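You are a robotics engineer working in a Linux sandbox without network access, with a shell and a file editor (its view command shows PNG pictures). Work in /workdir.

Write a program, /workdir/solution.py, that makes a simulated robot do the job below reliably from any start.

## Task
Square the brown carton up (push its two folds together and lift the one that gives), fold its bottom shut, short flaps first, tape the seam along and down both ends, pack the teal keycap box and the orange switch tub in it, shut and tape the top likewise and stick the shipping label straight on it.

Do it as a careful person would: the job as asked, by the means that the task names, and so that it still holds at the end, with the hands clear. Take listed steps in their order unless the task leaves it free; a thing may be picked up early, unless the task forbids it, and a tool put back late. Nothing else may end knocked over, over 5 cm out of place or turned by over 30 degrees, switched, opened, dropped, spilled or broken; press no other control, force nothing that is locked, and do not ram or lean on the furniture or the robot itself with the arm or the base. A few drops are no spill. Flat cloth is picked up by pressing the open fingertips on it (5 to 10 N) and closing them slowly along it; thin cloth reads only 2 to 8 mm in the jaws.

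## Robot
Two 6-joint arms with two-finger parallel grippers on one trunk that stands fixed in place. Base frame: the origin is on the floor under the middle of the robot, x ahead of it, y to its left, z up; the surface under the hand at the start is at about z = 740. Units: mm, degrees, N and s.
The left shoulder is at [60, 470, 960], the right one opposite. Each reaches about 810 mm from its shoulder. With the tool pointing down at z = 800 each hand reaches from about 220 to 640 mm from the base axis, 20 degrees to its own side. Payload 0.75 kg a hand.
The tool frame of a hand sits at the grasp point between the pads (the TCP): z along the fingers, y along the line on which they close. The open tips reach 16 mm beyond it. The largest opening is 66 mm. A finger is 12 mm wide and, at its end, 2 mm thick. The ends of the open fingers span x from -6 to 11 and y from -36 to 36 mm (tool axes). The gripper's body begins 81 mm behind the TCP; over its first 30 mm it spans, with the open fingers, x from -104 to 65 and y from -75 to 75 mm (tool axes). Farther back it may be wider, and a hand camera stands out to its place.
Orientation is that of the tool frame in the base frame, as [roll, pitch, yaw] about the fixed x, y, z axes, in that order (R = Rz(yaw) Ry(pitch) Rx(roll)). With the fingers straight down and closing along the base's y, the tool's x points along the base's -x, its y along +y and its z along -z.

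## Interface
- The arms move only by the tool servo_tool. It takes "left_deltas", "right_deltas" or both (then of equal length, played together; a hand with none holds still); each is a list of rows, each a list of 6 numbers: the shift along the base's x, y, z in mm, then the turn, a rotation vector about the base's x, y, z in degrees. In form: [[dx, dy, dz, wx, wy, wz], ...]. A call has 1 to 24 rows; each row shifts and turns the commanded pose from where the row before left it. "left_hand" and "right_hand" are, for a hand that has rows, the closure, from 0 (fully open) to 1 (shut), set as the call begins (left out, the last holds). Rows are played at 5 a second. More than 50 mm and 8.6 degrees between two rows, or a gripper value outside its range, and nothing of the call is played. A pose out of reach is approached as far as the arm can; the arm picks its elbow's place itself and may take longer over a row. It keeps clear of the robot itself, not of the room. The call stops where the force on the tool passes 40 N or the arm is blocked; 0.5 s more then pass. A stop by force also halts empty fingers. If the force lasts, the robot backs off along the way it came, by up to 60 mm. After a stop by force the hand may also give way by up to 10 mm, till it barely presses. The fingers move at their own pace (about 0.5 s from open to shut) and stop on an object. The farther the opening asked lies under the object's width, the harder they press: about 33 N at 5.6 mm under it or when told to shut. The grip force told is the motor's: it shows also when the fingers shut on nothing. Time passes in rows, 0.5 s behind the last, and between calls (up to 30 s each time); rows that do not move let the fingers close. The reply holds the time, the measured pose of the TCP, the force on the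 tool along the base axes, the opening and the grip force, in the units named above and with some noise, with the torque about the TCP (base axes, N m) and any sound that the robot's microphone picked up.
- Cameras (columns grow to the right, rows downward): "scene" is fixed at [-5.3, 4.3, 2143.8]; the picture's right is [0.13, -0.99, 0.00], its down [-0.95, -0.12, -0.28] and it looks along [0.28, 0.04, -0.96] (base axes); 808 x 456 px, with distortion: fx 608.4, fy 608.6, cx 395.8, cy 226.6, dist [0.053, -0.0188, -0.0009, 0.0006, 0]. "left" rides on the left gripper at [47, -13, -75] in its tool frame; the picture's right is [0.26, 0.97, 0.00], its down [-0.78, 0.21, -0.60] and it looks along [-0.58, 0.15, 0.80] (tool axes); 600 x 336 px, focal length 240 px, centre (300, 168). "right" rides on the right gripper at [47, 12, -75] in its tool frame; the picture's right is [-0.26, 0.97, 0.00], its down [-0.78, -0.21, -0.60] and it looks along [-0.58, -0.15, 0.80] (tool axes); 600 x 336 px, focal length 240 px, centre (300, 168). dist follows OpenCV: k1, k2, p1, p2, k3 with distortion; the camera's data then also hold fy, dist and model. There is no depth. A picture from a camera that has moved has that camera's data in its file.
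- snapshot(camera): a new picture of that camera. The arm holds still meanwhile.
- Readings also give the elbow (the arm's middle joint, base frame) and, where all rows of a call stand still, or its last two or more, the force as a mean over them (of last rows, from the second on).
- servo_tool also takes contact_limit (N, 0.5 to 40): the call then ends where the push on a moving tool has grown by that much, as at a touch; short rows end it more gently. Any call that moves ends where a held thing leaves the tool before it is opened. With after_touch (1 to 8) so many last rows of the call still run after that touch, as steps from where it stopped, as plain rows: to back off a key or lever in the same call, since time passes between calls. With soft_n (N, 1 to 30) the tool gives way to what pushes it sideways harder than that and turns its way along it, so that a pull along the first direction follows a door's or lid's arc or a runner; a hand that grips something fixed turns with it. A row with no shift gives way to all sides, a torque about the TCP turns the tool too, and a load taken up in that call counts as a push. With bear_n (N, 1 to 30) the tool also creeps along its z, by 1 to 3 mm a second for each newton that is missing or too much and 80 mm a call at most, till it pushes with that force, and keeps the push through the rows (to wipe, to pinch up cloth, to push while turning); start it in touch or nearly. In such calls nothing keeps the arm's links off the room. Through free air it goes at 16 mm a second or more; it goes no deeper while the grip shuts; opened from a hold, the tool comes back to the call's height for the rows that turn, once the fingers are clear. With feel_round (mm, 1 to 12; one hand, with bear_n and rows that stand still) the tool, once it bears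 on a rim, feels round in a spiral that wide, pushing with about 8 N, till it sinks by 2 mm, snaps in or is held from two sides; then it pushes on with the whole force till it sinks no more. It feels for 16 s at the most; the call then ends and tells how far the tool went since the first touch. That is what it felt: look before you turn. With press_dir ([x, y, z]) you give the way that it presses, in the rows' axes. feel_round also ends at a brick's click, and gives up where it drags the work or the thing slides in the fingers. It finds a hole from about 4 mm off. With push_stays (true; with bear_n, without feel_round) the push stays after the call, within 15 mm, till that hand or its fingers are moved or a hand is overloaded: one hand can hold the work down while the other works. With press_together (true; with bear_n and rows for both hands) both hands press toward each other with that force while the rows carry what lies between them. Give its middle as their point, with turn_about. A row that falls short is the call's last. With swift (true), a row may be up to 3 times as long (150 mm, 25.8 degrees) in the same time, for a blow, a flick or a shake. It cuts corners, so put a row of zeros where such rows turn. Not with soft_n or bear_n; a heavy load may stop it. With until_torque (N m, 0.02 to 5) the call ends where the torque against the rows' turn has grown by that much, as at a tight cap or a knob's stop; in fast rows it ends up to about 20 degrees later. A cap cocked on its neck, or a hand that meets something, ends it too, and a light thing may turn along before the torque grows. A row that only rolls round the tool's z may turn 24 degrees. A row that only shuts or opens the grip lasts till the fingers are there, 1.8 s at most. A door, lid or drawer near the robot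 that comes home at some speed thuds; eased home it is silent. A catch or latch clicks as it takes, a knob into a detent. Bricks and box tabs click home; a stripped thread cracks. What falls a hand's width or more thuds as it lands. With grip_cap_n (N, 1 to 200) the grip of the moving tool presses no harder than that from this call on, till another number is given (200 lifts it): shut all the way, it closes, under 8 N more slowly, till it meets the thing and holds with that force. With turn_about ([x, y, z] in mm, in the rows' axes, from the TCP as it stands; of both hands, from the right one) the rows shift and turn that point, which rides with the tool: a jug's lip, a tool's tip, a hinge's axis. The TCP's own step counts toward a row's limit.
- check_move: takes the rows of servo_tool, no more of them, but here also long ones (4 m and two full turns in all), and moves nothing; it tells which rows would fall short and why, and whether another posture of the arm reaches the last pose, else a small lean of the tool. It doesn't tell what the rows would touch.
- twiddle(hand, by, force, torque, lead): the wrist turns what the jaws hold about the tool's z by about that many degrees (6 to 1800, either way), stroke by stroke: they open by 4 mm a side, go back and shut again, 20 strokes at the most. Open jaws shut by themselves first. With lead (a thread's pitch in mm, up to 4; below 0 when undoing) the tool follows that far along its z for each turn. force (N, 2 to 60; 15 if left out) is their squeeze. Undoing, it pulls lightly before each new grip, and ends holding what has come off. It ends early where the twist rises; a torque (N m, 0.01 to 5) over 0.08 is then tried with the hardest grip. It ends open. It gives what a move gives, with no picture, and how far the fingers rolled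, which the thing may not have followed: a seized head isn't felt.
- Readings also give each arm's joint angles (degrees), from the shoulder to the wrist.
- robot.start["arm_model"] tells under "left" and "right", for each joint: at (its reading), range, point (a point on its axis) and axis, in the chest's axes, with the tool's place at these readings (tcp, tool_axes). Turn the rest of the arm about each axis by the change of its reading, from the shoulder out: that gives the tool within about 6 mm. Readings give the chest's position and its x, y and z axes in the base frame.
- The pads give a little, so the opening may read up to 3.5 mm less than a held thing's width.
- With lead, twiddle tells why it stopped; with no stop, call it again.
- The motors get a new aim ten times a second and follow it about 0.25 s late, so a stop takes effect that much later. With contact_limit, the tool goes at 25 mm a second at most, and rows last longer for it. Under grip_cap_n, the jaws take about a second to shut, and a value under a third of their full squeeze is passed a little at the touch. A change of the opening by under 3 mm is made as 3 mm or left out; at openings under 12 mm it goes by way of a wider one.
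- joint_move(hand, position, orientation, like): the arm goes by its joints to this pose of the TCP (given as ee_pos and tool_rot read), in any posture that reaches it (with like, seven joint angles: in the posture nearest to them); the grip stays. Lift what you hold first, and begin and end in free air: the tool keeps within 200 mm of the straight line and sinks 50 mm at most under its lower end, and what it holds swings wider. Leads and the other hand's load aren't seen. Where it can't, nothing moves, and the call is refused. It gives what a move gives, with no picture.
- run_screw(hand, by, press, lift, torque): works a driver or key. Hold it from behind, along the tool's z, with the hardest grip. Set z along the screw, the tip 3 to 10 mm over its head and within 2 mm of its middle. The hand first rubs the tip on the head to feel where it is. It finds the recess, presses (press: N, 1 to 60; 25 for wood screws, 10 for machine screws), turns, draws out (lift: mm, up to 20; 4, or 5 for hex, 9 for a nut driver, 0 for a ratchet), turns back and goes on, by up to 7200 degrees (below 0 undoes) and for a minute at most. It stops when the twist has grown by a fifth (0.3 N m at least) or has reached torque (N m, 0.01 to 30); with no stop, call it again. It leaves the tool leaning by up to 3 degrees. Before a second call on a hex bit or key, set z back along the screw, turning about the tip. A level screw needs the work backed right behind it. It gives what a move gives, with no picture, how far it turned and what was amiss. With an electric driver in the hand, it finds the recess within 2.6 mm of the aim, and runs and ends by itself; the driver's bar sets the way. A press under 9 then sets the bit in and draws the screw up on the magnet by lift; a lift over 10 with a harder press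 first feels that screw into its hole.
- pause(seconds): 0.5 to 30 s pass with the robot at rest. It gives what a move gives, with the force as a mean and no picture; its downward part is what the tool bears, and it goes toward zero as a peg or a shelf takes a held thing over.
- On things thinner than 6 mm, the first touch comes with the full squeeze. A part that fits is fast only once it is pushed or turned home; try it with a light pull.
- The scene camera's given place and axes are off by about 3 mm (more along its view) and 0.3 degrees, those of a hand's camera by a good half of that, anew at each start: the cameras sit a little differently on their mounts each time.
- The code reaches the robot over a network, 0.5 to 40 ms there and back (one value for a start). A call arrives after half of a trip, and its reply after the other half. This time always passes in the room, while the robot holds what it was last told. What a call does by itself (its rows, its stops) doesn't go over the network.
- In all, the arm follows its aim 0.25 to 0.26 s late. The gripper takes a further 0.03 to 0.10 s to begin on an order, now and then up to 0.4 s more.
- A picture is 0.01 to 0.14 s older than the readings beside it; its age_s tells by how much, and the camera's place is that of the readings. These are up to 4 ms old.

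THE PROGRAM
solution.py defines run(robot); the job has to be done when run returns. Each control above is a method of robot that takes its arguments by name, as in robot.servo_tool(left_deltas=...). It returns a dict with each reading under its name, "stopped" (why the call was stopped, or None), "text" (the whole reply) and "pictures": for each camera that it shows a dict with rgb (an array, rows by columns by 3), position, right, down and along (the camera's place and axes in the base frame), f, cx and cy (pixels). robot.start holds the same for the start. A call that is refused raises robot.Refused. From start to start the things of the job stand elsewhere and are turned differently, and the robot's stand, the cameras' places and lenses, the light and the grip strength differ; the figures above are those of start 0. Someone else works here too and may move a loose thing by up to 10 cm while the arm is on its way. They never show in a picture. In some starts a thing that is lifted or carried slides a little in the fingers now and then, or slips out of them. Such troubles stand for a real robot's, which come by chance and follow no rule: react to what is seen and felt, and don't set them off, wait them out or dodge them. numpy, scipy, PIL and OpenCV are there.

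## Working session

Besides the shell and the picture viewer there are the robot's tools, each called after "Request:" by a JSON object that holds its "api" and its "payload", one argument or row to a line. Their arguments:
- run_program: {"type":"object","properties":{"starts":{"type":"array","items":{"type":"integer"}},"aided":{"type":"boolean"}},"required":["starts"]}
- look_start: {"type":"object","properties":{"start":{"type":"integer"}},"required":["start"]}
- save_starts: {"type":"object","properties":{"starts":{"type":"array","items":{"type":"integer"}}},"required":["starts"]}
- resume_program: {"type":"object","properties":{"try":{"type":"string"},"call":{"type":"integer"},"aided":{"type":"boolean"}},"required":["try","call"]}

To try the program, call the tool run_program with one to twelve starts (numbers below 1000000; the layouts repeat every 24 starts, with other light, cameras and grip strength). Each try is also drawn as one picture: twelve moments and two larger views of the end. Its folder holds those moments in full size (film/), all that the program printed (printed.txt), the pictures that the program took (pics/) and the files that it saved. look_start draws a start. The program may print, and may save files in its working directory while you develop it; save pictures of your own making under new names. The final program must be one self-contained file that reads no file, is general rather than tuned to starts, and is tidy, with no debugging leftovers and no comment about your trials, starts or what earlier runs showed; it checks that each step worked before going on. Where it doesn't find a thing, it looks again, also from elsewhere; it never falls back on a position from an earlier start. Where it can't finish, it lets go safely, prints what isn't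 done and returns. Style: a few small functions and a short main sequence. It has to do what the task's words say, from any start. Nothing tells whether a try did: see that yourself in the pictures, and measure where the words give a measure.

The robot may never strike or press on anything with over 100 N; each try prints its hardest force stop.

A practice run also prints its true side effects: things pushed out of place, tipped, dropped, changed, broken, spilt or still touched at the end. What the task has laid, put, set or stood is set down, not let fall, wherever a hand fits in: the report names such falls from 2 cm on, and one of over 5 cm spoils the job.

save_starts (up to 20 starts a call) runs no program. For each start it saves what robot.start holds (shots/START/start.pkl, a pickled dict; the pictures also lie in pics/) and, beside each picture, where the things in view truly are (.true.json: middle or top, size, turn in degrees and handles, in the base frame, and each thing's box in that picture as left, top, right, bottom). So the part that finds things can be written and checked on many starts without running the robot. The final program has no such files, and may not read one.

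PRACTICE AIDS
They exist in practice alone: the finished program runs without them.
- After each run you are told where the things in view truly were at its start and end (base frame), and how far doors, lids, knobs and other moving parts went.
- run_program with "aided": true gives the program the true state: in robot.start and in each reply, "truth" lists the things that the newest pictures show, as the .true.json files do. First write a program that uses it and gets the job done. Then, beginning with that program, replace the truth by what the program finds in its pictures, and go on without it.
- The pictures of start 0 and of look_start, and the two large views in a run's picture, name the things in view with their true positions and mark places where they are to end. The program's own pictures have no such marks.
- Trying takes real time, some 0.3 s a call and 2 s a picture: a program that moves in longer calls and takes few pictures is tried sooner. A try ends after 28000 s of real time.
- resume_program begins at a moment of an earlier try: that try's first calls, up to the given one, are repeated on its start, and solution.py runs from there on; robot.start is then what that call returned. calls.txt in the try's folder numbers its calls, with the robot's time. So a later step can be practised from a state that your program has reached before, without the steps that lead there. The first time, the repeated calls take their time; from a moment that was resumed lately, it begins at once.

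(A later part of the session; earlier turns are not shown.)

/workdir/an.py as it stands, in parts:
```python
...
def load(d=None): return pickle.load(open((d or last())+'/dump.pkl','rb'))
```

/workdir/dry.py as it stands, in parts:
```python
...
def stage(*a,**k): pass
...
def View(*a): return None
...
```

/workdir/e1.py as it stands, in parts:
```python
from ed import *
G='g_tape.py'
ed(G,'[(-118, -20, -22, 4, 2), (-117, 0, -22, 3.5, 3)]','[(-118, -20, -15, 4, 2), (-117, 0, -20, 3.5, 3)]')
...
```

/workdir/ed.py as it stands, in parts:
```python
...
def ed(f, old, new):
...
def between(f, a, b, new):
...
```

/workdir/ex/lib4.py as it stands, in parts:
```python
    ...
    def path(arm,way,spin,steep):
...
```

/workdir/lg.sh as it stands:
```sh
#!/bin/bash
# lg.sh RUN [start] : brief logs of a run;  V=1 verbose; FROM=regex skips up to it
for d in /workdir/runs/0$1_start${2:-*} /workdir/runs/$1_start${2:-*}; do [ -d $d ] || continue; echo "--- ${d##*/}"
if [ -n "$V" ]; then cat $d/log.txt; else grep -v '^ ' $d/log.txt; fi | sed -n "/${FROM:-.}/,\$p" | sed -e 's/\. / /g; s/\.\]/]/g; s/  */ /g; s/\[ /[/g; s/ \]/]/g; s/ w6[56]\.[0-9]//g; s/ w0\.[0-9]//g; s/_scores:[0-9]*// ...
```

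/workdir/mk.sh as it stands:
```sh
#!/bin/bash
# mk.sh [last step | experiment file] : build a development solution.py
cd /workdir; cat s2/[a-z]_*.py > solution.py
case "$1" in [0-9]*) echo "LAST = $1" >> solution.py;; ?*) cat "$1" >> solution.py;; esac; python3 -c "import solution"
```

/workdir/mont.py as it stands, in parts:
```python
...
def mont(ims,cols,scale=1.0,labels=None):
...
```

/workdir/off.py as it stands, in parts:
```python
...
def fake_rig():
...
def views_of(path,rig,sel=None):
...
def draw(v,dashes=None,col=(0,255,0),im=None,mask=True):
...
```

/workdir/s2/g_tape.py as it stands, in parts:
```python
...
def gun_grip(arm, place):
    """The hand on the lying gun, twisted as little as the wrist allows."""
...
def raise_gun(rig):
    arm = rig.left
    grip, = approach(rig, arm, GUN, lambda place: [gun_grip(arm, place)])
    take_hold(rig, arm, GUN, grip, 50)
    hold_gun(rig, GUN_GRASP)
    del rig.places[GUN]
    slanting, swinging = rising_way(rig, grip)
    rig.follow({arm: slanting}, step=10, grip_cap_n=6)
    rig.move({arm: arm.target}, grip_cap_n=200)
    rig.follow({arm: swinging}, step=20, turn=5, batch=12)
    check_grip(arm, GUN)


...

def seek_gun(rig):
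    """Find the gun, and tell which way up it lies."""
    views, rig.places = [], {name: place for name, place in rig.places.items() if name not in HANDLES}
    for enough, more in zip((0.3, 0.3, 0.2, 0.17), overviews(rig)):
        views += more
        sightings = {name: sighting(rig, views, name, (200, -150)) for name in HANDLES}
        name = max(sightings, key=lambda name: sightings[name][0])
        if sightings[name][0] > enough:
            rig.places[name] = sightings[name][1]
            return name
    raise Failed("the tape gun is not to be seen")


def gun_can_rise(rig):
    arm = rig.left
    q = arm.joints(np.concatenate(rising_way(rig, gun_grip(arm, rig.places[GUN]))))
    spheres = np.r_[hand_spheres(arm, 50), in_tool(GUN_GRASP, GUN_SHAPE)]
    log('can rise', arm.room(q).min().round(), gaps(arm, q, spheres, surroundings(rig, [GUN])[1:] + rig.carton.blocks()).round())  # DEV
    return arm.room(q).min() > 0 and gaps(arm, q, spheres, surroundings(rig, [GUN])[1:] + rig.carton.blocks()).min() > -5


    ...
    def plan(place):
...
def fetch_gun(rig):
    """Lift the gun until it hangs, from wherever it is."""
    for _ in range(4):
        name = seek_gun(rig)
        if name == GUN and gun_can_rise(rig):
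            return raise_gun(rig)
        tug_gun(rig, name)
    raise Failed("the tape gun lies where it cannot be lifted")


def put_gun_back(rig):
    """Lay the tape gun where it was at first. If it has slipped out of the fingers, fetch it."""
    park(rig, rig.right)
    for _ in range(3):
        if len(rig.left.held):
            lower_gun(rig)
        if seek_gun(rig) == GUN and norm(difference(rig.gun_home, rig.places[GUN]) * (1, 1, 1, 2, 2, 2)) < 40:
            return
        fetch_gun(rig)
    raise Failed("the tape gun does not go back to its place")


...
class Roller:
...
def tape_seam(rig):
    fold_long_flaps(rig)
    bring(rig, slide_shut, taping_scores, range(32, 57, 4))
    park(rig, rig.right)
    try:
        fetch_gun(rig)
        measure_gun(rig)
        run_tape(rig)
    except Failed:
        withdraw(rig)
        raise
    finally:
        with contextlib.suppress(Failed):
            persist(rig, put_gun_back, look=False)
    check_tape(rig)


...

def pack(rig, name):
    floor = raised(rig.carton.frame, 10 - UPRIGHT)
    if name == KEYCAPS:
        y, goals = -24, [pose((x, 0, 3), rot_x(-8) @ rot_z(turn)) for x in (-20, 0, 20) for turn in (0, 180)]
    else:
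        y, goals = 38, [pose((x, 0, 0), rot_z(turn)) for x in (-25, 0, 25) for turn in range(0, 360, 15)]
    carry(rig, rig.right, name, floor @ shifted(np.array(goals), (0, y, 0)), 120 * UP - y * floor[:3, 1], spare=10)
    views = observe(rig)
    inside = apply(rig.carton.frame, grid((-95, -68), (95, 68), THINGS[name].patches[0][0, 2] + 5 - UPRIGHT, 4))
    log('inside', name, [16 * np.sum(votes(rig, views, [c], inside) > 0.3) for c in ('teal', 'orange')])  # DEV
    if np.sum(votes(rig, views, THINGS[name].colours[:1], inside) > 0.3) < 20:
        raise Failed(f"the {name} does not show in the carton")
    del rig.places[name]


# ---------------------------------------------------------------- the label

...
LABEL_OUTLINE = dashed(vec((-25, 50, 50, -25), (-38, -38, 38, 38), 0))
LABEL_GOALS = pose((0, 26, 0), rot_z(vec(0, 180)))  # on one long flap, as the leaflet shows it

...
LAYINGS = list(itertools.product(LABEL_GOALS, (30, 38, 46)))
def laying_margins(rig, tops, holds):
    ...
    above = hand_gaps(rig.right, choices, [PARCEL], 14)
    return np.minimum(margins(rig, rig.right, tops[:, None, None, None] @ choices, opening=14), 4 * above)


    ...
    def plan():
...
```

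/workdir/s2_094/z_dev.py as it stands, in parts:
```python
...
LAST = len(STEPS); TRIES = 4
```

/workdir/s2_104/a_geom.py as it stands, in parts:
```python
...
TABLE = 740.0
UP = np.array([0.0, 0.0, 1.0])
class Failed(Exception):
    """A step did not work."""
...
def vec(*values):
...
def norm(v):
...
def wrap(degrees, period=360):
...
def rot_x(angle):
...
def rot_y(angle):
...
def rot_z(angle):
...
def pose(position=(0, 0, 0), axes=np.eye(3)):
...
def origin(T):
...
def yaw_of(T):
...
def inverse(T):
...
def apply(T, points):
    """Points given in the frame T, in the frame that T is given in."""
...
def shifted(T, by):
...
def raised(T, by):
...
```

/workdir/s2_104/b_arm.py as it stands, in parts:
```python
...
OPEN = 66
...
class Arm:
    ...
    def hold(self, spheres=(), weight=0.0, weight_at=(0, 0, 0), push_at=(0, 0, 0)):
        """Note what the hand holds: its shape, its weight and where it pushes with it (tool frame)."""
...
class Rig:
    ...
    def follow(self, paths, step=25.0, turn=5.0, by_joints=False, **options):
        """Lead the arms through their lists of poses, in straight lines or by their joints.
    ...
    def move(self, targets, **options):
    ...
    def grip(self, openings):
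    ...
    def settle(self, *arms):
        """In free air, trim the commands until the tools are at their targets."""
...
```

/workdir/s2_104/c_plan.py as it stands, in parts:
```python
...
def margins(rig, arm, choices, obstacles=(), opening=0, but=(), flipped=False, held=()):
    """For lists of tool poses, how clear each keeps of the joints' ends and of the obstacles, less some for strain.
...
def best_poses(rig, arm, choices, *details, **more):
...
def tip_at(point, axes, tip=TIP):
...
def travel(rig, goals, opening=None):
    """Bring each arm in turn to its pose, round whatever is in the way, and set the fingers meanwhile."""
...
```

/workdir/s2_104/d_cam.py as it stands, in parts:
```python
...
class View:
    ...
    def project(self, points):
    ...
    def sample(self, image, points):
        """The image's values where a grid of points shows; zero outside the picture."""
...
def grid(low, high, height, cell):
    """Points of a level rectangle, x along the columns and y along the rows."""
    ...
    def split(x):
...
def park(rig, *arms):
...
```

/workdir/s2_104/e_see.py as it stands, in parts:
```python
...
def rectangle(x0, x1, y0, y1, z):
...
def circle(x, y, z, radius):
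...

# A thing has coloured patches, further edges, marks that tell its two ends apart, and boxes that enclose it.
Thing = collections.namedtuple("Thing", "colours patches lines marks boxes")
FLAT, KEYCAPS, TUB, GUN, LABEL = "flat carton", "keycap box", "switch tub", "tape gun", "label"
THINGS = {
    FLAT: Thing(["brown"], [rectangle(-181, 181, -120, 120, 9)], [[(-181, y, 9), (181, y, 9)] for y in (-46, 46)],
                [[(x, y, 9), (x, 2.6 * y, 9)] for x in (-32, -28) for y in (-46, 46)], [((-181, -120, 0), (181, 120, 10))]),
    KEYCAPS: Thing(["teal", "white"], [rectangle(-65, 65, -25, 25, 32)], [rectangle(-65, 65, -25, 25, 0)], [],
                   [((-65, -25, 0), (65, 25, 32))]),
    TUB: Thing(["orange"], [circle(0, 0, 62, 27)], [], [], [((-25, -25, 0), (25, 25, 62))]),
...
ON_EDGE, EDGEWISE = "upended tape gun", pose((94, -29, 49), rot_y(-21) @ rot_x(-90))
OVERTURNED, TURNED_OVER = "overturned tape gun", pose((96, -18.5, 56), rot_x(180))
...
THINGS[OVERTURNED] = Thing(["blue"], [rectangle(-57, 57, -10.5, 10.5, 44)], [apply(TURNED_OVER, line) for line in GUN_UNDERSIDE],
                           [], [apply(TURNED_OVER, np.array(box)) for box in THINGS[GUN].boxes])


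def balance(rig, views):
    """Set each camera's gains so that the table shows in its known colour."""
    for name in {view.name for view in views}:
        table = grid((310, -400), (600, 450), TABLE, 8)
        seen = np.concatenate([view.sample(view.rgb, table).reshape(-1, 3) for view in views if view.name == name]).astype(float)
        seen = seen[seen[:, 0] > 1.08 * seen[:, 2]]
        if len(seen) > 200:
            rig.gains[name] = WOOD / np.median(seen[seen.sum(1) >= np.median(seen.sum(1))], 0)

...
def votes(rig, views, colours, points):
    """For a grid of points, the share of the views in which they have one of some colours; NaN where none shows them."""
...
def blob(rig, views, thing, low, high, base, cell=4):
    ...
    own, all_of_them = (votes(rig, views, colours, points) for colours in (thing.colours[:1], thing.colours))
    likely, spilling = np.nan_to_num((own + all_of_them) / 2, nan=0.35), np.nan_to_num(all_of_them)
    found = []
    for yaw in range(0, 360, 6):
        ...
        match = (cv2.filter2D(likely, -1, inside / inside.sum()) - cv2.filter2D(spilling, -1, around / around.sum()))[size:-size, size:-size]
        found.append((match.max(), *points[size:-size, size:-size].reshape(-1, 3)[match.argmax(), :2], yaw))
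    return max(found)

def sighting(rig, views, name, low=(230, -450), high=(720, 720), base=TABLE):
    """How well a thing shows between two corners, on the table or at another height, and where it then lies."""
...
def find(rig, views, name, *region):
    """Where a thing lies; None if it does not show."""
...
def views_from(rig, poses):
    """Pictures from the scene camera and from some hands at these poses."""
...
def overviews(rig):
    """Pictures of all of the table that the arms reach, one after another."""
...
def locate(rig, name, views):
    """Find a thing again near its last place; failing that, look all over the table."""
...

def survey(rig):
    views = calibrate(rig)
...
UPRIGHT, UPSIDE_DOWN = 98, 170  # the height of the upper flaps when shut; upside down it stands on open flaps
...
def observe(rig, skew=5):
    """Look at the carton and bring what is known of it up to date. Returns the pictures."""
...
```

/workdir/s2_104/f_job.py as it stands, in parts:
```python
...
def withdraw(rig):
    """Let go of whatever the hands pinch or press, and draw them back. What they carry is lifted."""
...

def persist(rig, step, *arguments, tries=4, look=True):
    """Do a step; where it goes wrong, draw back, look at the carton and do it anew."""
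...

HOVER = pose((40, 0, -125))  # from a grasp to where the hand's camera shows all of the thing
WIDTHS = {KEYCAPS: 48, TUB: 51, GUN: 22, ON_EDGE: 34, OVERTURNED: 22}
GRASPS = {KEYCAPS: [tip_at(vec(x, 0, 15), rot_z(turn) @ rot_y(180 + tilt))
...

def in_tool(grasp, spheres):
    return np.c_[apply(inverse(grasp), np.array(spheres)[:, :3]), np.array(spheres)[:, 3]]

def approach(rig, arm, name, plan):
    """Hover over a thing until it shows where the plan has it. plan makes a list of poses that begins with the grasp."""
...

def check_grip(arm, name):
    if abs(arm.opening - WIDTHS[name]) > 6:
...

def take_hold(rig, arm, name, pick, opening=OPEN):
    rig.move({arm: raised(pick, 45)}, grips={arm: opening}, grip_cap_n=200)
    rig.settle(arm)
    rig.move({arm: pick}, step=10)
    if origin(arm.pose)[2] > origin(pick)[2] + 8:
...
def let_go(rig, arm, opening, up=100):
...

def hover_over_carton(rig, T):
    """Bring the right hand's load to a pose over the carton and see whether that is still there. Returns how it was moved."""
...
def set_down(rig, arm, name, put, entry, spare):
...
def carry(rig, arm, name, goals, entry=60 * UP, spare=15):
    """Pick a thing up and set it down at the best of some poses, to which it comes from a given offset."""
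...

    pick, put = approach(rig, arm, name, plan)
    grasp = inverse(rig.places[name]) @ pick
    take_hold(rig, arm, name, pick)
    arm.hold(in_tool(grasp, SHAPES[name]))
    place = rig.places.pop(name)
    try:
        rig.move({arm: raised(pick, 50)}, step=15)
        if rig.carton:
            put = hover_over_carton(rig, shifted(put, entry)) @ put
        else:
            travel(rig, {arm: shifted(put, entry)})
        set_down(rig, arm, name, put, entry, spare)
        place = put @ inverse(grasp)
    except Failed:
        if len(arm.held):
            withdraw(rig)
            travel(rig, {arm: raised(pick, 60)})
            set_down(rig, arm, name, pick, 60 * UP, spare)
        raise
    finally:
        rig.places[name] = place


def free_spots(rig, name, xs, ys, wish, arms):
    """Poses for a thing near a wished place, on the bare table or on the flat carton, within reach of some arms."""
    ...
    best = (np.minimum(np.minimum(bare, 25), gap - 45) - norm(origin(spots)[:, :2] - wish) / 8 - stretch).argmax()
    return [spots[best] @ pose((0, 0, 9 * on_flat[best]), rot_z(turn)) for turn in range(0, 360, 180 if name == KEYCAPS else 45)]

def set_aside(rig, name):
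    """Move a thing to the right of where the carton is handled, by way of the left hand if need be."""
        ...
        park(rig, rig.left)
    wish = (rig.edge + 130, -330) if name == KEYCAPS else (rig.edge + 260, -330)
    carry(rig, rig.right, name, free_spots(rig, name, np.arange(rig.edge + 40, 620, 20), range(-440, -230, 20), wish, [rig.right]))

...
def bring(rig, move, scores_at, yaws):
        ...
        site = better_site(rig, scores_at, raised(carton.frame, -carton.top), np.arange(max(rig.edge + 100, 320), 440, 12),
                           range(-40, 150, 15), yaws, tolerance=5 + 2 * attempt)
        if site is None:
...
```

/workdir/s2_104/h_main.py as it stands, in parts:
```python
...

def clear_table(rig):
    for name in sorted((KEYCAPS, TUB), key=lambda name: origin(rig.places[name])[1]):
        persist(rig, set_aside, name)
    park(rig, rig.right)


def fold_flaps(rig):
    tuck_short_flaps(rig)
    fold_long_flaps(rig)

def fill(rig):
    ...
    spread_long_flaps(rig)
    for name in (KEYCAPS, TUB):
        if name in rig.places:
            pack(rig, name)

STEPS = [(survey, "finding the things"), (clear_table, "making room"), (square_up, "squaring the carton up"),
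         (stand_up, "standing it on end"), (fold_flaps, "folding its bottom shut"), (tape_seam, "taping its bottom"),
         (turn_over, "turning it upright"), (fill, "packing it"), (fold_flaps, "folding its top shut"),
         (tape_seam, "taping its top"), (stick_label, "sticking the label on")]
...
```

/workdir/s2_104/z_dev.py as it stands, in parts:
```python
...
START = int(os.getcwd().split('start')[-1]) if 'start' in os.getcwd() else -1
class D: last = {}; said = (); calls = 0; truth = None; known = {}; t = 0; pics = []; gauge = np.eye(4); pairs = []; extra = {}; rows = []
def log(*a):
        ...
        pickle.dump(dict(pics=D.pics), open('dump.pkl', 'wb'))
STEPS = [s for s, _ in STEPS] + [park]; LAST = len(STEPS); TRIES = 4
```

```bash
cd /workdir; for d in runs/10[1-4]_*; do echo "${d##*/} $(grep -h 'label in hand\|^label ' $d/log.txt | tr -s ' ' | tr '\n' ' ')"; done | grep label | cut -c1-150
```

```text
104_start24 label in hand [ 0.1 -4.4 4.4 -2.3 0.9] 0.41 label [ -8. 26. -77.] -2.0 
104_start26 label in hand [-1.2 -2.1 6.5 0.1 -0.9] 0.44 label [ -4. 23. -77.] 0.1 
104_start27 label in hand [ -2.9 1.7 9.2 -12.6 3.1] 0.43 label [ -8. 26. -77.] 0.9 
104_start29 label in hand [ -1.1 -1.3 3.7 -11. 1. ] 0.37 label [ -9. 27. -77.] -1.9 
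104_start37 label in hand [-0.6 -4. 4.2 0.1 -2.5] 0.43 label [ -8. 25. -77.] -0.8 
104_start41 label in hand [ -3. 1.7 5.1 -10. 3.3] 0.42 label [ -7. 31. -77.] -0.5 
104_start42 label in hand [ -1.2 1.3 7.5 -11.4 1.2] 0.38 
104_start43 label in hand [-5.4 -3.5 1.9 1.7 3.1] 0.38 label [ -5. 28. -77.] -1.7 
104_start44 label in hand [-1. -2.9 6. -0.6 1.4] 0.42 label [ -6. 25. -77.] -3.1 
104_start45 label in hand [ -2.4 2.7 7.5 -10.7 0.5] 0.41 label [ -7. 27. -77.] 0.6 
104_start46 label in hand [-0.4 4.2 5.4 -9.8 3.9] 0.41 label [ -7. 29. -77.] -1.0 
```

```bash
cd /workdir; cat > /tmp/e.py <<'E'
import sys; sys.path.insert(0,'/workdir')
from ed import *
ed('e_see.py','''                           [], [apply(TURNED_OVER, np.array(box)) for box in THINGS[GUN].boxes])
''','''                           [], [apply(TURNED_OVER, np.array(box)) for box in THINGS[GUN].boxes])

# The keycap box and the tub may fall on their sides.
TOPPLED_KEYCAPS, TOPPLED_TUB = "toppled keycap box", "toppled switch tub"
THINGS[TOPPLED_KEYCAPS] = Thing(["teal"], [rectangle(-65, 65, -16, 16, 50)], [rectangle(-65, 65, -16, 16, 0)], [],
                                [((-65, -16, 0), (65, 16, 50))])
THINGS[TOPPLED_TUB] = Thing(["white", "orange"], [rectangle(-31, 31, -25, 25, 32)],
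                            [apply(pose((x, 0, 26), rot_y(-90)), circle(0, 0, 0, 26)[[9, 10, 11, 0, 1, 2, 3]]) for x in (-31, 19, 31)], [],
                            [((-31, -27, 0), (31, 27, 54))])
WAYS_TO_LIE = {GUN: (GUN, ON_EDGE, OVERTURNED), KEYCAPS: (KEYCAPS, TOPPLED_KEYCAPS), TUB: (TUB, TOPPLED_TUB)}
''')
ed('e_see.py','''def survey(rig):''','''def seek(rig, thing):
    """Look all over the table for a thing that may have fallen. Returns its name for the way it lies."""
    views, rig.places = [], {name: place for name, place in rig.places.items() if name not in WAYS_TO_LIE[thing]}
    for enough, more in zip((0.3, 0.3, 0.2, 0.17), overviews(rig)):
        views += more
        sightings = {name: sighting(rig, views, name, (200, -520)) for name in WAYS_TO_LIE[thing]}
        name = max(sightings, key=lambda name: sightings[name][0])
        if sightings[name][0] > enough:
            rig.places[name] = sightings[name][1]
            park(rig, *[rig.right] * (thing == GUN))
            return name
    raise Failed(f"the {thing} is not to be seen")


def last_seen(rig, thing):
    """A thing's name for the way it lies; None if its place is not known."""
    return next((name for name in WAYS_TO_LIE[thing] if name in rig.places), None)


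def survey(rig):''')
between('g_tape.py','def seek_gun(rig):','def gun_can_rise','')
ed('g_tape.py','name = seek_gun(rig)','name = seek(rig, GUN)')
ed('g_tape.py','if seek_gun(rig) == GUN','if seek(rig, GUN) == GUN')
between('g_tape.py','def pack(rig, name):','# ---------------------------------------------------------------- the label','''def shows_in_carton(rig, thing):
    views = observe(rig)
    inside = apply(rig.carton.frame, grid((-95, -68), (95, 68), THINGS[thing].patches[0][0, 2] + 5 - UPRIGHT, 4))
    log('inside', thing, [16 * np.sum(votes(rig, views, [c], inside) > 0.3) for c in ('teal', 'orange')])  # DEV
    return np.sum(votes(rig, views, THINGS[thing].colours[:1], inside) > 0.3) > 10


def pack(rig, thing):
    if not last_seen(rig, thing) and shows_in_carton(rig, thing):
        return
    name, floor = last_seen(rig, thing) or seek(rig, thing), raised(rig.carton.frame, 10 - UPRIGHT)
    if thing == KEYCAPS:
        y, goals = -24, [pose((x, 0, 3), rot_x(-8) @ rot_z(turn)) for x in (-20, 0, 20) for turn in (0, 180)]
    else:
        y, goals = 38, [pose((x, 0, 0), rot_z(turn)) for x in (-25, 0, 25) for turn in range(0, 360, 15)]
    carry(rig, rig.right, name, floor @ shifted(np.array(goals), (0, y, 0)), 120 * UP - y * floor[:3, 1], spare=10)
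    del rig.places[name]
    if not shows_in_carton(rig, thing):
        raise Failed(f"the {thing} does not show in the carton")


''')
ed('g_tape.py','LABEL_GOALS = pose((0, 26, 0), rot_z(vec(0, 180)))  # on one long flap, as the leaflet shows it',
 'LABEL_GOALS = [pose((0, y, 0), rot_z(turn)) for y in (26, -26) for turn in (0, 180)]  # on one long flap, as in the leaflet')
ed('g_tape.py','''    return np.minimum(margins(rig, rig.right, tops[:, None, None, None] @ choices, opening=14), 4 * above)''',
'''    awkward = [4 * (origin(goal)[1] < 0) for goal, _ in LAYINGS]  # for the left hand, which pins the label
    return np.minimum(margins(rig, rig.right, tops[:, None, None, None] @ choices, opening=14), 4 * above) - awkward''')
ed('f_job.py','range(-40, 150, 15), yaws','range(-40, 180, 15), yaws')
between('f_job.py','WIDTHS = {','def in_tool','''WIDTHS = {KEYCAPS: 48, TOPPLED_KEYCAPS: 31, TUB: 51, TOPPLED_TUB: 51, GUN: 22, ON_EDGE: 34, OVERTURNED: 22}
GRASPS = {name: [tip_at(vec(x, 0, z), rot_z(turn) @ rot_y(180 + tilt))
                 for x in places for turn in (0, 180) for tilt in (-32, -20, -10, 0, 10, 20, 32)]
          for name, places, z in ((KEYCAPS, range(-45, 46, 15), 15), (TOPPLED_KEYCAPS, range(-45, 46, 15), 25), (TOPPLED_TUB, [0], 11))}
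GRASPS[TUB] = [pose((0, 0, 50), rot_z(turn) @ rot_y(180 + tilt)) for turn in range(0, 360, 30) for tilt in (-20, -10, 0, 10)]
SHAPES = {KEYCAPS: [(x, 0, 16, 26) for x in (-45, -15, 15, 45)], TOPPLED_KEYCAPS: [(x, 0, 25, 26) for x in (-45, -15, 15, 45)],
          TUB: [(0, 0, 20, 30), (0, 0, 42, 30)], TOPPLED_TUB: [(-11, 0, 27, 30), (11, 0, 27, 30)]}


''')
between('f_job.py','''    pick, put = approach(rig, arm, name, plan)
    grasp =''','def free_spots','''    try:
        pick, put = approach(rig, arm, name, plan)
    finally:
        place = rig.places.pop(name)
    grasp = inverse(place) @ pick
    take_hold(rig, arm, name, pick)
    arm.hold(in_tool(grasp, SHAPES[name]))
    try:
        rig.move({arm: raised(pick, 50)}, step=15)
        if rig.carton:
            put = hover_over_carton(rig, shifted(put, entry)) @ put
        else:
            travel(rig, {arm: shifted(put, entry)})
        set_down(rig, arm, name, put, entry, spare)
    except Failed:
        if len(arm.held):
            withdraw(rig)
            travel(rig, {arm: raised(pick, 60)})
            set_down(rig, arm, name, pick, 60 * UP, spare)
        raise
    rig.places[name] = put @ inverse(grasp)


''')
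ed('f_job.py','180 if name == KEYCAPS else 45','45 if name == TUB else 180')
ed('f_job.py','''    wish = (rig.edge + 130, -330) if name == KEYCAPS else (rig.edge + 260, -330)
    carry(rig, rig.right, name, free_spots(rig, name, np.arange(rig.edge + 40, 620, 20), range(-440, -230, 20), wish, [rig.right]))''',
'''    wish = rig.edge + (130 if name in WAYS_TO_LIE[KEYCAPS] else 260), -330
    carry(rig, rig.right, name, free_spots(rig, name, np.arange(rig.edge + 40, 620, 20), range(-440, ASIDE, 20), wish, [rig.right]))''')
ed('f_job.py','''HOVER = pose(''','''ASIDE = -235  # things to the right of this are out of the carton's way
HOVER = pose(''')
ed('f_job.py','tries=4, look','tries=5, look')
between('h_main.py','def clear_table','def fold_flaps','''def clear_table(rig):
    names = [last_seen(rig, thing) or seek(rig, thing) for thing in (KEYCAPS, TUB)]
    for y, name in sorted((origin(rig.places[name])[1], name) for name in names):
        if y > ASIDE:
            set_aside(rig, name)
    park(rig, rig.right)


''')
ed('h_main.py','''    for name in (KEYCAPS, TUB):
        if name in rig.places:
            pack(rig, name)''','''    pack(rig, KEYCAPS)
    pack(rig, TUB)''')
ed('z_dev.py','TRIES = 4','TRIES = 5')
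E
python3 /tmp/e.py; sed -n 41,56p s2/z_dev.py; sed -n '161,164p' s2/d_cam.py; python3 - <<'E'
import pickle,numpy as np
for s in range(24):
    P=pickle.load(open('/workdir/lay/%d.pkl'%s,'rb'))['places']; print(s,[P[n][:2,3].round().tolist() for n in ('keycap box','switch tub')],end='; ')
E
cat > t_t.py <<'E'
from off import *
rig=fake_rig(); o=[]
for d,idx,good in (('runs/104_start47',(29,30,31,32,33,34,35,36),TUB),('runs/103_start22',(27,28,29,30,31,32,33,34),KEYCAPS),('runs/104_start47',(29,30,31,32,33,34,35,36),KEYCAPS),('runs/104_start47',(19,20,21,22),TUB),('runs/104_start44',(19,20,21,22),TUB),('runs/104_start43',(19,20,21,22),KEYCAPS)):
    st=pickle.load(open(sorted(glob.glob(d+'/state_*.pkl'),key=lambda f:float(f[:-4].split('_')[-1]))[0],'rb')); rig.gains=st['rig']['gains']
    V=views_of(d,rig,idx); print(d,good,[(t['centre'],t['yaw'],t['tilt']) for t in V[0].truth if good in t['name']])
    for n in range(2,len(V)+1,2):
        t=time.time(); S=[sighting(rig,V[:n],name,(200,-520)) for name in WAYS_TO_LIE[good]]
        print('  ',n,' | '.join('%.2f %s %d'%(q,origin(T)[:2].round(),yaw_of(T)) for q,T in S),round(time.time()-t,1))
E
python3 t_t.py
```

```text
def true_place(T, name):
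    if name == FLAT: t = T['brown carton inside']; return level(*t['top'][:2], t['yaw']) @ pose((75, 40, 0))
    t = T[{KEYCAPS: 'teal keycap box', TUB: 'orange switch tub', GUN: 'blue tape gun', LABEL: 'shipping label'}[name]]
    return level(*t['centre'][:2], t['yaw'] + 90 * (name == LABEL))
def find_note(rig, name, match, guess, found, quality):
    s = 'find %s m%.2f q%.2f %s %d' % (name, match, quality, np.int32(origin(found)[:2]), yaw_of(found))
    try:
        T = true_place(D.known, name); E = inverse(D.gauge @ T) @ found
        s += ' err %s %.1f' % (origin(E)[:2], 0 if name == TUB else wrap(yaw_of(E), 180 if name == KEYCAPS else 360))
        if len(D.pairs) < 5:
            D.pairs.append((origin(T), origin(found)))
            if len(D.pairs) == 5:
                a, b = np.array(D.pairs).transpose(1, 0, 2)
                p = least_squares(lambda p: (apply(level(*p, 0), a) - b).ravel(), [0, 0, 0], loss='soft_l1', f_scale=2); D.gauge = level(*p.x, 0); s += ' gauge %s res %s' % (p.x, norm(p.fun.reshape(-1, 3)))
    except KeyError: pass
    log(s)
def park(rig, *arms):
    travel(rig, {arm: forward(arm.side, PARKED[arm.name]) for arm in arms or rig.arms}, OPEN)


0 [[318.0, -241.0], [423.0, -80.0]]; 1 [[369.0, -169.0], [305.0, -19.0]]; 2 [[479.0, 30.0], [356.0, 70.0]]; 3 [[322.0, -70.0], [427.0, -154.0]]; 4 [[418.0, -231.0], [464.0, -50.0]]; 5 [[341.0, -67.0], [363.0, 66.0]]; 6 [[398.0, -126.0], [391.0, 7.0]]; 7 [[323.0, -181.0], [390.0, -44.0]]; 8 [[309.0, -153.0], [470.0, -41.0]]; 9 [[366.0, -177.0], [515.0, -205.0]]; 10 [[351.0, -153.0], [368.0, 71.0]]; 11 [[318.0, -140.0], [426.0, -149.0]]; 12 [[322.0, -106.0], [439.0, -69.0]]; 13 [[334.0, -137.0], [557.0, 169.0]]; 14 [[327.0, -121.0], [418.0, -47.0]]; 15 [[338.0, -184.0], [349.0, -42.0]]; 16 [[480.0, -73.0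], [386.0, -233.0]]; 17 [[447.0, -54.0], [293.0, 110.0]]; 18 [[399.0, -101.0], [464.0, 96.0]]; 19 [[387.0, -136.0], [477.0, -196.0]]; 20 [[415.0, -166.0], [450.0, -51.0]]; 21 [[306.0, -191.0], [569.0, 59.0]]; 22 [[349.0, -174.0], [312.0, 51.0]]; 23 [[346.0, -168.0], [434.0, 5.0]]; runs/104_start47 switch tub [([477.0, -345.0, 767.0], 95.0, 89)]
   2 0.00 [ 200. -520.] -5 | 0.11 [653. -31.] -85 1.6
   4 0.00 [ 200. -520.] -5 | 0.16 [663. -29.] -81 1.8
   6 0.00 [ 200. -520.] -5 | 0.16 [664. -29.] -81 1.9
   8 0.00 [ 200. -520.] -5 | 0.37 [ 482. -345.] -175 2.1
runs/103_start22 keycap box [([365.0, -191.0, 765.0], -176.0, 90)]
   2 0.16 [ 389. -175.] -173 | 0.24 [ 367. -190.] -3 1.8
   4 0.12 [ 369. -194.] 177 | 0.37 [ 367. -193.] 3 2.4
   6 0.11 [ 372. -178.] -8 | 0.34 [ 367. -192.] -175 2.2
   8 0.14 [ 375. -185.] 5 | 0.37 [ 366. -192.] 3 1.8
runs/104_start47 keycap box [([368.0, -337.0, 756.0], 0.0, 0)]
   2 0.29 [ 374. -337.] 0 | 0.19 [ 372. -332.] 177 1.3
   4 0.28 [ 375. -339.] 178 | 0.13 [ 669. -461.] -55 1.6
   6 0.30 [ 375. -339.] 178 | 0.14 [ 669. -461.] -55 1.8
   8 0.30 [ 375. -339.] 178 | 0.15 [ 666. -459.] -57 2.0
runs/104_start47 switch tub [([433.0, 7.0, 771.0], 118.0, 0)]
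   2 0.28 [434.   6.] -13 | 0.12 [663. -29.] -82 1.0
   4 0.39 [433.   6.] 165 | 0.16 [663. -29.] -82 1.2
runs/104_start44 switch tub [([459.0, -53.0, 771.0], -77.0, 0)]
   2 0.00 [330. 639.] -21 | 0.13 [618. -98.] 98 1.1
   4 0.00 [362. 637.] -14 | 0.15 [637. -99.] -84 1.3
runs/104_start43 keycap box [([389.0, -135.0, 756.0], 84.0, 0)]
   2 0.04 [242. 509.] 131 | 0.00 [ 200. -520.] -5 1.5
   4 0.31 [ 389. -136.] -95 | 0.14 [ 380. -143.] -92 1.8
```

```bash
cd /workdir; cat > /tmp/e.py <<'E'
import sys; sys.path.insert(0,'/workdir')
from ed import *
between('e_see.py','''    likely, spilling =''','''        found.append((match.max()''','''    likely, spilling = np.nan_to_num([own, all_of_them], nan=0.35), np.nan_to_num(all_of_them)
    found = []
    for yaw in range(0, 360, 6):
        corners = [np.int32(8 * (patch @ rot_z(-yaw)[:, :2] / cell + size)) for patch in thing.patches]
        patches = [cv2.fillPoly(np.zeros((2 * size + 1,) * 2, np.float32), [patch], 1, shift=3) for patch in corners]
        inside = np.max(patches, 0)
        around = cv2.dilate(inside, np.ones((9, 9))) - cv2.dilate(inside, np.ones((3, 3)))
        means = [cv2.filter2D(image, -1, area / area.sum()) for image, area in zip((*likely, spilling), (patches[0], inside, around))]
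        match = ((means[0] + means[1]) / 2 - means[2])[size:-size, size:-size]
''')
ed('e_see.py','Thing(["white", "orange"], [rectangle(-31, 31, -25, 25, 32)],','Thing(["orange", "white"], [rectangle(19, 31, -25, 25, 34), rectangle(-31, 19, -25, 25, 34)],')
ed('e_see.py','# A thing has coloured patches, further edges, marks that tell its two ends apart, and boxes that enclose it.',
'# A thing has coloured patches (the first is mainly of the first colour), further edges, marks that tell its ends apart,\n# and boxes that enclose it.')
E
python3 /tmp/e.py; sed -i 's/^rig=fake_rig(); o=\[\]/rig=fake_rig(); o=[]; sighting.__globals__["find_note"]=lambda rig,name,match,*a: print("m%.2f"%match,end=" ")/' t_t.py; python3 t_t.py; cat > t_g2.py <<'E'
from off import *
sighting.__globals__["find_note"]=lambda rig,name,match,*a: print("m%.2f"%match,end=" ")
for s in (24,26,27,29,37,41,42,43,44,45,46,47):
    d='runs/104_start%d'%s; rig=fake_rig()
    st=pickle.load(open(sorted(glob.glob(d+'/state_*.pkl'),key=lambda f:float(f[:-4].split('_')[-1]))[0],'rb')); rig.gains=st['rig']['gains']
    V=views_of(d,rig,[19,20]); q,T=sighting(rig,V,GUN,(200,-520)); print(s,round(q,2),origin(T).round(),round(yaw_of(T)),origin(st['rig']['gun_home']).round(),round(yaw_of(st['rig']['gun_home'])))
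E
python3 t_g2.py
```

```text
runs/104_start47 switch tub [([477.0, -345.0, 767.0], 95.0, 89)]
m0.35 m0.73    2 0.00 [ 200. -520.] -5 | 0.34 [ 482. -342.] -175 1.9
m0.35 m0.66    4 0.00 [ 200. -520.] -5 | 0.35 [ 483. -344.] -174 2.1
m0.35 m0.66    6 0.00 [ 200. -520.] -5 | 0.37 [ 483. -345.] -175 2.1
m0.35 m0.68    8 0.00 [ 200. -520.] -5 | 0.37 [ 483. -345.] -175 1.9
runs/103_start22 keycap box [([365.0, -191.0, 765.0], -176.0, 90)]
m0.61 m0.68    2 0.16 [ 389. -175.] -173 | 0.24 [ 367. -190.] -3 1.5
m0.94 m0.82    4 0.12 [ 369. -194.] 177 | 0.37 [ 367. -193.] 3 2.0
m0.91 m0.81    6 0.11 [ 372. -178.] -8 | 0.34 [ 367. -192.] -175 2.0
m0.86 m0.80    8 0.14 [ 375. -185.] 5 | 0.37 [ 366. -192.] 3 2.1
runs/104_start47 keycap box [([368.0, -337.0, 756.0], 0.0, 0)]
m0.78 m0.55    2 0.29 [ 374. -337.] 0 | 0.19 [ 372. -332.] 177 1.5
m0.71 m0.53    4 0.28 [ 375. -339.] 178 | 0.13 [ 669. -461.] -55 2.1
m0.72 m0.54    6 0.30 [ 375. -339.] 178 | 0.14 [ 669. -461.] -55 2.0
m0.72 m0.54    8 0.30 [ 375. -339.] 178 | 0.15 [ 666. -459.] -57 2.2
runs/104_start47 switch tub [([433.0, 7.0, 771.0], 118.0, 0)]
m0.72 m0.70    2 0.28 [434.   6.] -13 | 0.23 [433.   7.] -150 1.3
m0.72 m0.70    4 0.39 [433.   6.] 165 | 0.25 [433.   7.] -151 1.5
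runs/104_start44 switch tub [([459.0, -53.0, 771.0], -77.0, 0)]
m0.35 m0.44    2 0.00 [330. 639.] -21 | 0.25 [458. -50.] 24 1.6
m0.35 m0.44    4 0.00 [362. 637.] -14 | 0.29 [458. -50.] 24 2.2
runs/104_start43 keycap box [([389.0, -135.0, 756.0], 84.0, 0)]
m0.41 m0.35    2 0.04 [242. 509.] 131 | 0.00 [ 200. -520.] -5 2.4
m0.63 m0.61    4 0.31 [ 389. -136.] -95 | 0.14 [ 380. -143.] -92 2.5
m0.80 24 0.37 [438. 506. 740.] 17 [437. 506. 740.] 17
m0.72 26 0.39 [487. 485. 740.] 10 [487. 485. 740.] 10
m0.78 27 0.4 [452. 526. 740.] 14 [453. 525. 740.] 14
m0.75 29 0.4 [435. 602. 740.] 15 [436. 601. 740.] 15
m0.78 37 0.41 [427. 516. 740.] 10 [428. 514. 740.] 10
m0.72 41 0.39 [526. 640. 740.] 2 [526. 639. 740.] 2
m0.75 42 0.38 [530. 582. 740.] 17 [531. 581. 740.] 17
m0.74 43 0.37 [476. 492. 740.] 10 [476. 490. 740.] 8
m0.73 44 0.38 [470. 495. 740.] 10 [471. 495. 740.] 9
m0.69 45 0.41 [425. 497. 740.] 16 [426. 496. 740.] 15
m0.77 46 0.4 [485. 500. 740.] -1 [484. 501. 740.] -1
m0.77 47 0.39 [482. 550. 740.] 8 [482. 550. 740.] 8
```

```bash
cd /workdir; ./lg.sh 104 44 | grep "tub" | cut -c1-120; cat > t_x.py <<'E'
from off import *
d='runs/104_start44'; rig=fake_rig(); o=[]
st=pickle.load(open(sorted(glob.glob(d+'/state_*.pkl'),key=lambda f:float(f[:-4].split('_')[-1]))[0],'rb')); rig.gains=st['rig']['gains']
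for v in views_of(d,rig,[0,19,21,22]):
    p=vec(459,-53,802); c=v.project(p); k=v.focal[0]/norm(origin(v.pose)-p)*.4
    hsv=cv2.cvtColor(np.float32(cv2.blur(v.rgb,(3,3))*rig.gains[v.name]),cv2.COLOR_RGB2HSV)
    P=p+vec((15,-15,0,0),(0,0,15,-15),0); print(v.name,np.round(v.sample(hsv,P)*(1,100,100)).tolist(),v.sample(v.free,P))
    o.append(cv2.warpAffine(draw(v),np.array([[k,0,c[0]-200*k],[0,k,c[1]-168*k]]),(400,336),flags=cv2.INTER_CUBIC|cv2.WARP_INVERSE_MAP))
cv2.imwrite('v/a.png',mont(o,4,.8,list('abcd')))
E
python3 t_x.py
```

```text
find switch tub m0.66 q0.45 [451 -51] -2 err [-3.6 -6.9] 0.0
find switch tub m0.79 q0.33 [451 -51] -8 err [1.1 -0.6] 0.0
find switch tub m0.81 q0.39 [569 -339] -12 err [1.1 0.1] 0.0
inside switch tub [np.int64(7440), np.int64(1872)]Traceback (most recent call last):
  File "/workdir/t_x.py", line 7, in <module>
    P=p+vec((15,-15,0,0),(0,0,15,-15),0); print(v.name,np.round(v.sample(hsv,P)*(1,100,100)).tolist(),v.sample(v.free,P))
                                                                ~~~~~~~~^^^^^^^
  File "/workdir/s2/d_cam.py", line 59, in sample
    return cv2.remap(image, self.project(points).astype(np.float32), None, cv2.INTER_LINEAR)
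           ~~~~~~~~~^^^^^^^^^^^^^^^^^^^^^^^^^^^^^^^^^^^^^^^^^^^^^^^^^^^^^^^^^^^^^^^^^^^^^^^^
cv2.error: OpenCV(4.12.0) /io/opencv/modules/imgproc/src/imgwarp.cpp:1821: error: (-215:Assertion failed) ((map1.type() == CV_32FC2 || map1.type() == CV_16SC2) && map2.empty()) || (map1.type() == CV_32FC1 && map2.type() == CV_32FC1) in function 'remap'
```

View /workdir/v/a.png

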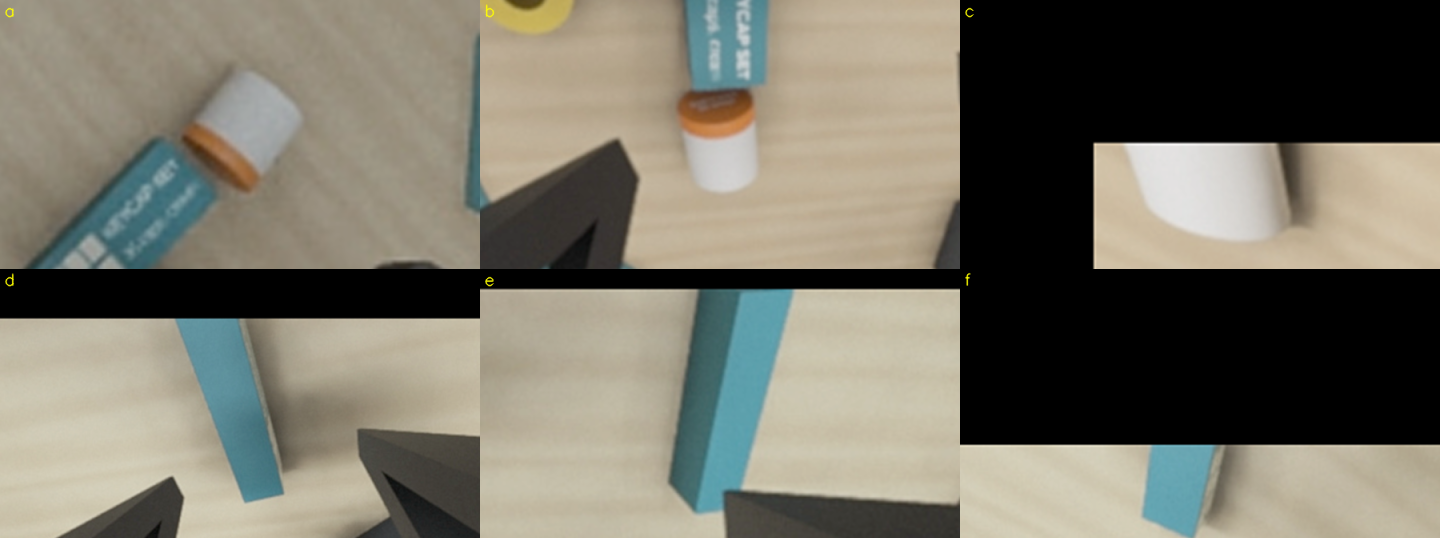

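```bash
cd /workdir; sed -i 's/P=p+vec((15,-15,0,0),(0,0,15,-15),0);/P=(p+vec((15,-15,0,0),(0,0,15,-15),0))[None];/' t_x.py; python3 t_x.py
```

```text
scene [[[26.0, 61.0, 75.0], [26.0, 53.0, 78.0], [27.0, 57.0, 78.0], [26.0, 55.0, 79.0]]] [[1 1 1 1]]
scene [[[26.0, 61.0, 75.0], [26.0, 53.0, 78.0], [27.0, 57.0, 78.0], [26.0, 55.0, 80.0]]] [[1 1 1 1]]
scene [[[27.0, 61.0, 75.0], [26.0, 54.0, 78.0], [27.0, 57.0, 78.0], [26.0, 55.0, 79.0]]] [[1 1 1 1]]
right [[[32.0, 28.0, 18.0], [33.0, 24.0, 15.0], [30.0, 22.0, 14.0], [31.0, 27.0, 18.0]]] [[0 0 0 0]]
```

View /workdir/v/a.png

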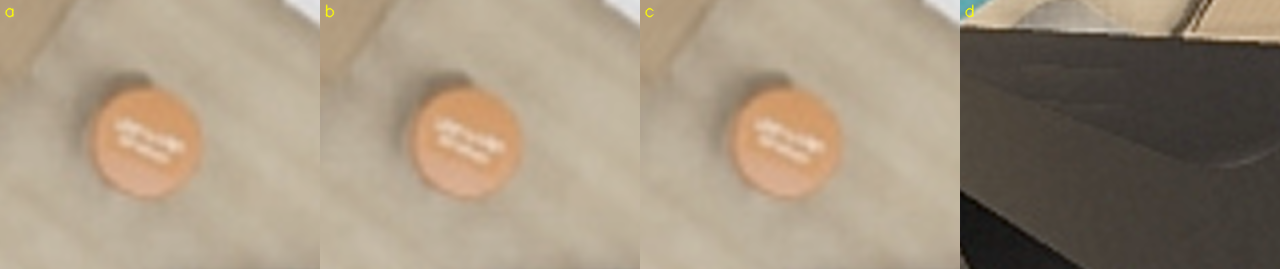

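```bash
cd /workdir; cat > /tmp/e.py <<'E'
import sys; sys.path.insert(0,'/workdir')
from ed import *
ed('e_see.py','zip((0.3, 0.3, 0.2, 0.17), overviews(rig))','zip((0.3, 0.3, 0.3, 0.17), overviews(rig))')
between('f_job.py','def approach(','def check_grip','''def still_there(rig, arm, name):
    at = origin(rig.places[name])
    found = find(rig, [View(rig, arm)], name, at[:2] - 100, at[:2] + 100, at[2])
    log('still', name, None if found is None else norm(origin(found) - at).round())  # DEV
    return found is not None and norm(origin(found) - at) < 15


def approach(rig, arm, name, plan, opening=OPEN):
    """Come close over a thing, and see on the way that it lies where the plan has it.

    plan makes a list of poses that begins with the grasp."""
    for attempt in range(5):
        expected = rig.places[name]
        pick, *rest = plan(expected)
        found = locate(rig, name, views_from(rig, {arm: pick @ HOVER}))
        turn = wrap(yaw_of(found) - yaw_of(expected), {GUN: 360, TUB: 1e-3}.get(name, 180))
        rig.places[name] = found = pose(origin(found), rot_z(yaw_of(expected) + turn))
        if norm(origin(found) - origin(expected)) < 15 and abs(turn) < 10 and norm(origin(arm.pose) - origin(pick)) < 150:
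            pick = found @ inverse(expected) @ pick
            rig.move({arm: raised(pick, 45)}, grips={arm: opening}, grip_cap_n=200)
            rig.settle(arm)
            if attempt or still_there(rig, arm, name):
                return pick, *rest
    raise Failed(f"the {name} does not stay in one place")


''')
ed('f_job.py','''def take_hold(rig, arm, name, pick, opening=OPEN):
    rig.move({arm: raised(pick, 45)}, grips={arm: opening}, grip_cap_n=200)
    rig.settle(arm)
''','''def take_hold(rig, arm, name, pick):
''')
ed('g_tape.py','''lambda place: [gun_grip(arm, place)])
    take_hold(rig, arm, GUN, grip, 50)''','''lambda place: [gun_grip(arm, place)], 50)
    take_hold(rig, arm, GUN, grip)''')
ed('g_tape.py','''approach(rig, arm, name, plan)
    take_hold(rig, arm, name, pick, 56)''','''approach(rig, arm, name, plan, 56)
    take_hold(rig, arm, name, pick)''')
ed('f_job.py','''def hover_over_carton(''','''def unload(rig):
    """Lower whatever the hands still hold until it rests on something, and let go of it."""
    for arm in rig.arms:
        if len(arm.held):
            lowest = (apply(arm.pose, arm.held[:, :3])[:, 2] - arm.held[:, 3]).min()
            with contextlib.suppress(Failed):
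                rig.move({arm: raised(arm.pose, TABLE - lowest)}, step=5, contact_limit=18)
            let_go(rig, arm, OPEN)


def hover_over_carton(''')
ed('f_job.py','''        if len(arm.held):
            withdraw(rig)
            travel(rig, {arm: raised(pick, 60)})
            set_down(rig, arm, name, pick, 60 * UP, spare)
        raise
''','''        if len(arm.held):
            withdraw(rig)
            with contextlib.suppress(Failed):
                travel(rig, {arm: raised(pick, 60)})
                set_down(rig, arm, name, pick, 60 * UP, spare)
            unload(rig)
        raise
''')
ed('g_tape.py','''            persist(rig, put_gun_back, look=False)
''','''            persist(rig, put_gun_back, look=False)
        unload(rig)
''')
ed('h_main.py','''    with contextlib.suppress(Failed):
        persist(rig, park, look=False)''','''    for step in (unload, park):
        with contextlib.suppress(Failed):
            persist(rig, step, look=False)''')
E
python3 /tmp/e.py; sed -i 's/if attempt or still_there/if attempt > 1 or still_there/' s2/f_job.py; grep -n "persist(" s2/[a-h]*.py; ./mk.sh; grep -n "class Fake" -A32 dry.py | head -70
```

```text
s2/f_job.py:36:def persist(rig, step, *arguments, tries=5, look=True):
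s2/g_tape.py:344:            persist(rig, put_gun_back, look=False)
s2/h_main.py:35:            persist(rig, step)
s2/h_main.py:41:            persist(rig, step, look=False)
8:class Fake:
9-    Refused=ZeroDivisionError
10-    def __init__(s): s.start=pickle.load(open('/workdir/shots/0/start.pkl','rb')); s.worst={}
11-    def reply(s):
12-        r=dict(stopped=None,text='heard: rip snap\n')
13-        for a in s.rig.arms:
14-            T=s.T[a.name]; r[a.name+'_ee_pos']=origin(T); r[a.name+'_tool_rot']=Rotation.from_matrix(T[:3,:3]).as_euler('xyz',True); r[a.name+'_grip_width']=max(s.o[a.name],2.4)
15-            r[a.name+'_joint angles']=[0]*5+[a.aim[4],0]
16-        return r
17-    def pause(s,**k): return s.reply()
18-    def joint_move(s,hand,position,orientation,like): s.T[hand]=pose(position,Rotation.from_euler('xyz',orientation,True).as_matrix()); r=s.reply(); r[hand+'_joint angles'][5]=like[5]; return r
19-    def servo_tool(s,**k):
20-        D.calls+=1; P={}
21-        for a in s.rig.arms:
22-            s.o[a.name]=OPEN*(1-k[a.name+'_hand']) if a.name+'_hand' in k else s.o[a.name]; P[a]=[]
23-            for row in k.get(a.name+'_deltas',[]): s.T[a.name]=stepped(s.T[a.name],np.array(row)); P[a].append(s.T[a.name])
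24-        r=s.reply()
25-        for a in s.rig.arms: a.read(r)
26-        for a,Ts in P.items():
27-            if not Ts: continue
28-            q=a.joints(np.array(Ts)); sp=np.r_[hand_spheres(a,s.o[a.name])[16:],a.held]
29-            sets={'furn%d'%i:[b] for i,b in enumerate(s.rig.furniture)}; sets.update({n:[block(T,*b) for b in THINGS[n].boxes] for n,T in s.rig.places.items()})
30-            sets['arm']=arm_blocks(s.rig.other(a))
31-            for n,B in sets.items():
32-                g=gaps(a,q[-1:] if n=='arm' else q,sp,B).min()
33-                if g<3 and not (n=='furn0' and len(a.held)): key=(where2(),a.name[0],n); s.worst[key]=min(s.worst.get(key,99),round(g))
34-            if room(q).min()<2: s.worst[(where2(),a.name[0],'room')]=round(room(q).min())
35-        return r
36-def where2():
37-    f=inspect.currentframe().f_back.f_back
38-    while f.f_code.co_name in SKIP: f=f.f_back
39-    return f.f_code.co_name
40-def note(*a): pass
```

```bash
cd /workdir; python3 dry.py 18 2>&1 | tail -12 | cut -c1-200; cat > ex/topple.py <<'E'
def topple(rig, name):
    arm = rig.right if origin(rig.places[name])[1] < 40 else rig.left
    def plan(place):
        picks = place @ np.array(GRASPS[name]); base = origin(place)
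        out = []
        for s in (1, -1):
            for P in picks:
                axis = place[:3, 0] if name == KEYCAPS else P[:3, 1]
                R = Rotation.from_rotvec(np.radians(s * 48) * axis).as_matrix()
                mid = base + (16 if name == KEYCAPS else 31) * UP
                out.append([P, raised(P, 20), P @ HOVER, pose(mid + (17 if name == KEYCAPS else 12) * UP + R @ (origin(P) - mid), R @ P[:3, :3])])
        return best_poses(rig, arm, np.array(out), (), OPEN, [name])
    pick, up, _, tilted = approach(rig, arm, name, plan)
    take_hold(rig, arm, name, pick); del rig.places[name]
    rig.follow({arm: [up, tilted]}, step=10); rig.grip({arm: OPEN}); rig.move({arm: arm.target @ pose((0, 0, -90))}); park(rig, arm)
def experiment(rig):
    for D.step in range(D.step + 1, LAST):
        persist(rig, STEPS[D.step], tries=TRIES); stage(rig, STEPS[D.step].__name__)
        if D.step == 0 and START in (48, 49, 50):
            for name in (TUB, KEYCAPS):
                try: topple(rig, name)
                except Failed as e: log('no topple', e); withdraw(rig)
            View(rig); log('TOPPLED', [(t['centre'], t['tilt']) for n, t in D.known.items() if 'tub' in n or 'keycap' in n])
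E
./mk.sh ex/topple.py
```

```text
    inside switch tub [np.int64(1584), np.int64(1584)]
    site folding_scores:1838 [370.  50.] 26 margins [15] score 10 here 10
    site folding_scores:1838 [370.  50.] 26 margins [15] score 10 here 10
    site taping_scores:1904 [394.  35.] 44 margins [17, 17] score 9 here -1004
    site taping_scores:1904 [394.  35.] 44 margins [17, 17] score 9 here 9
    can rise 6.0 [ 82.  80.  61.  43.  29.  19.   9.  33.  62.  96. 130. 143. 160. 182. 155. 166.]
    still tape gun 0.0
    site labelling_scores:2318 [370. 155.] 48 margins [6] score 2 here -999
    site labelling_scores:2318 [370. 155.] 48 margins [6] score 6 here 6
    label in hand [0. 0. 0. 0. 0.] 1
    label [  0.  26. -77.] 0.0
    calls 466 MB 162 cpu 41 take_label/r/label:-68
```

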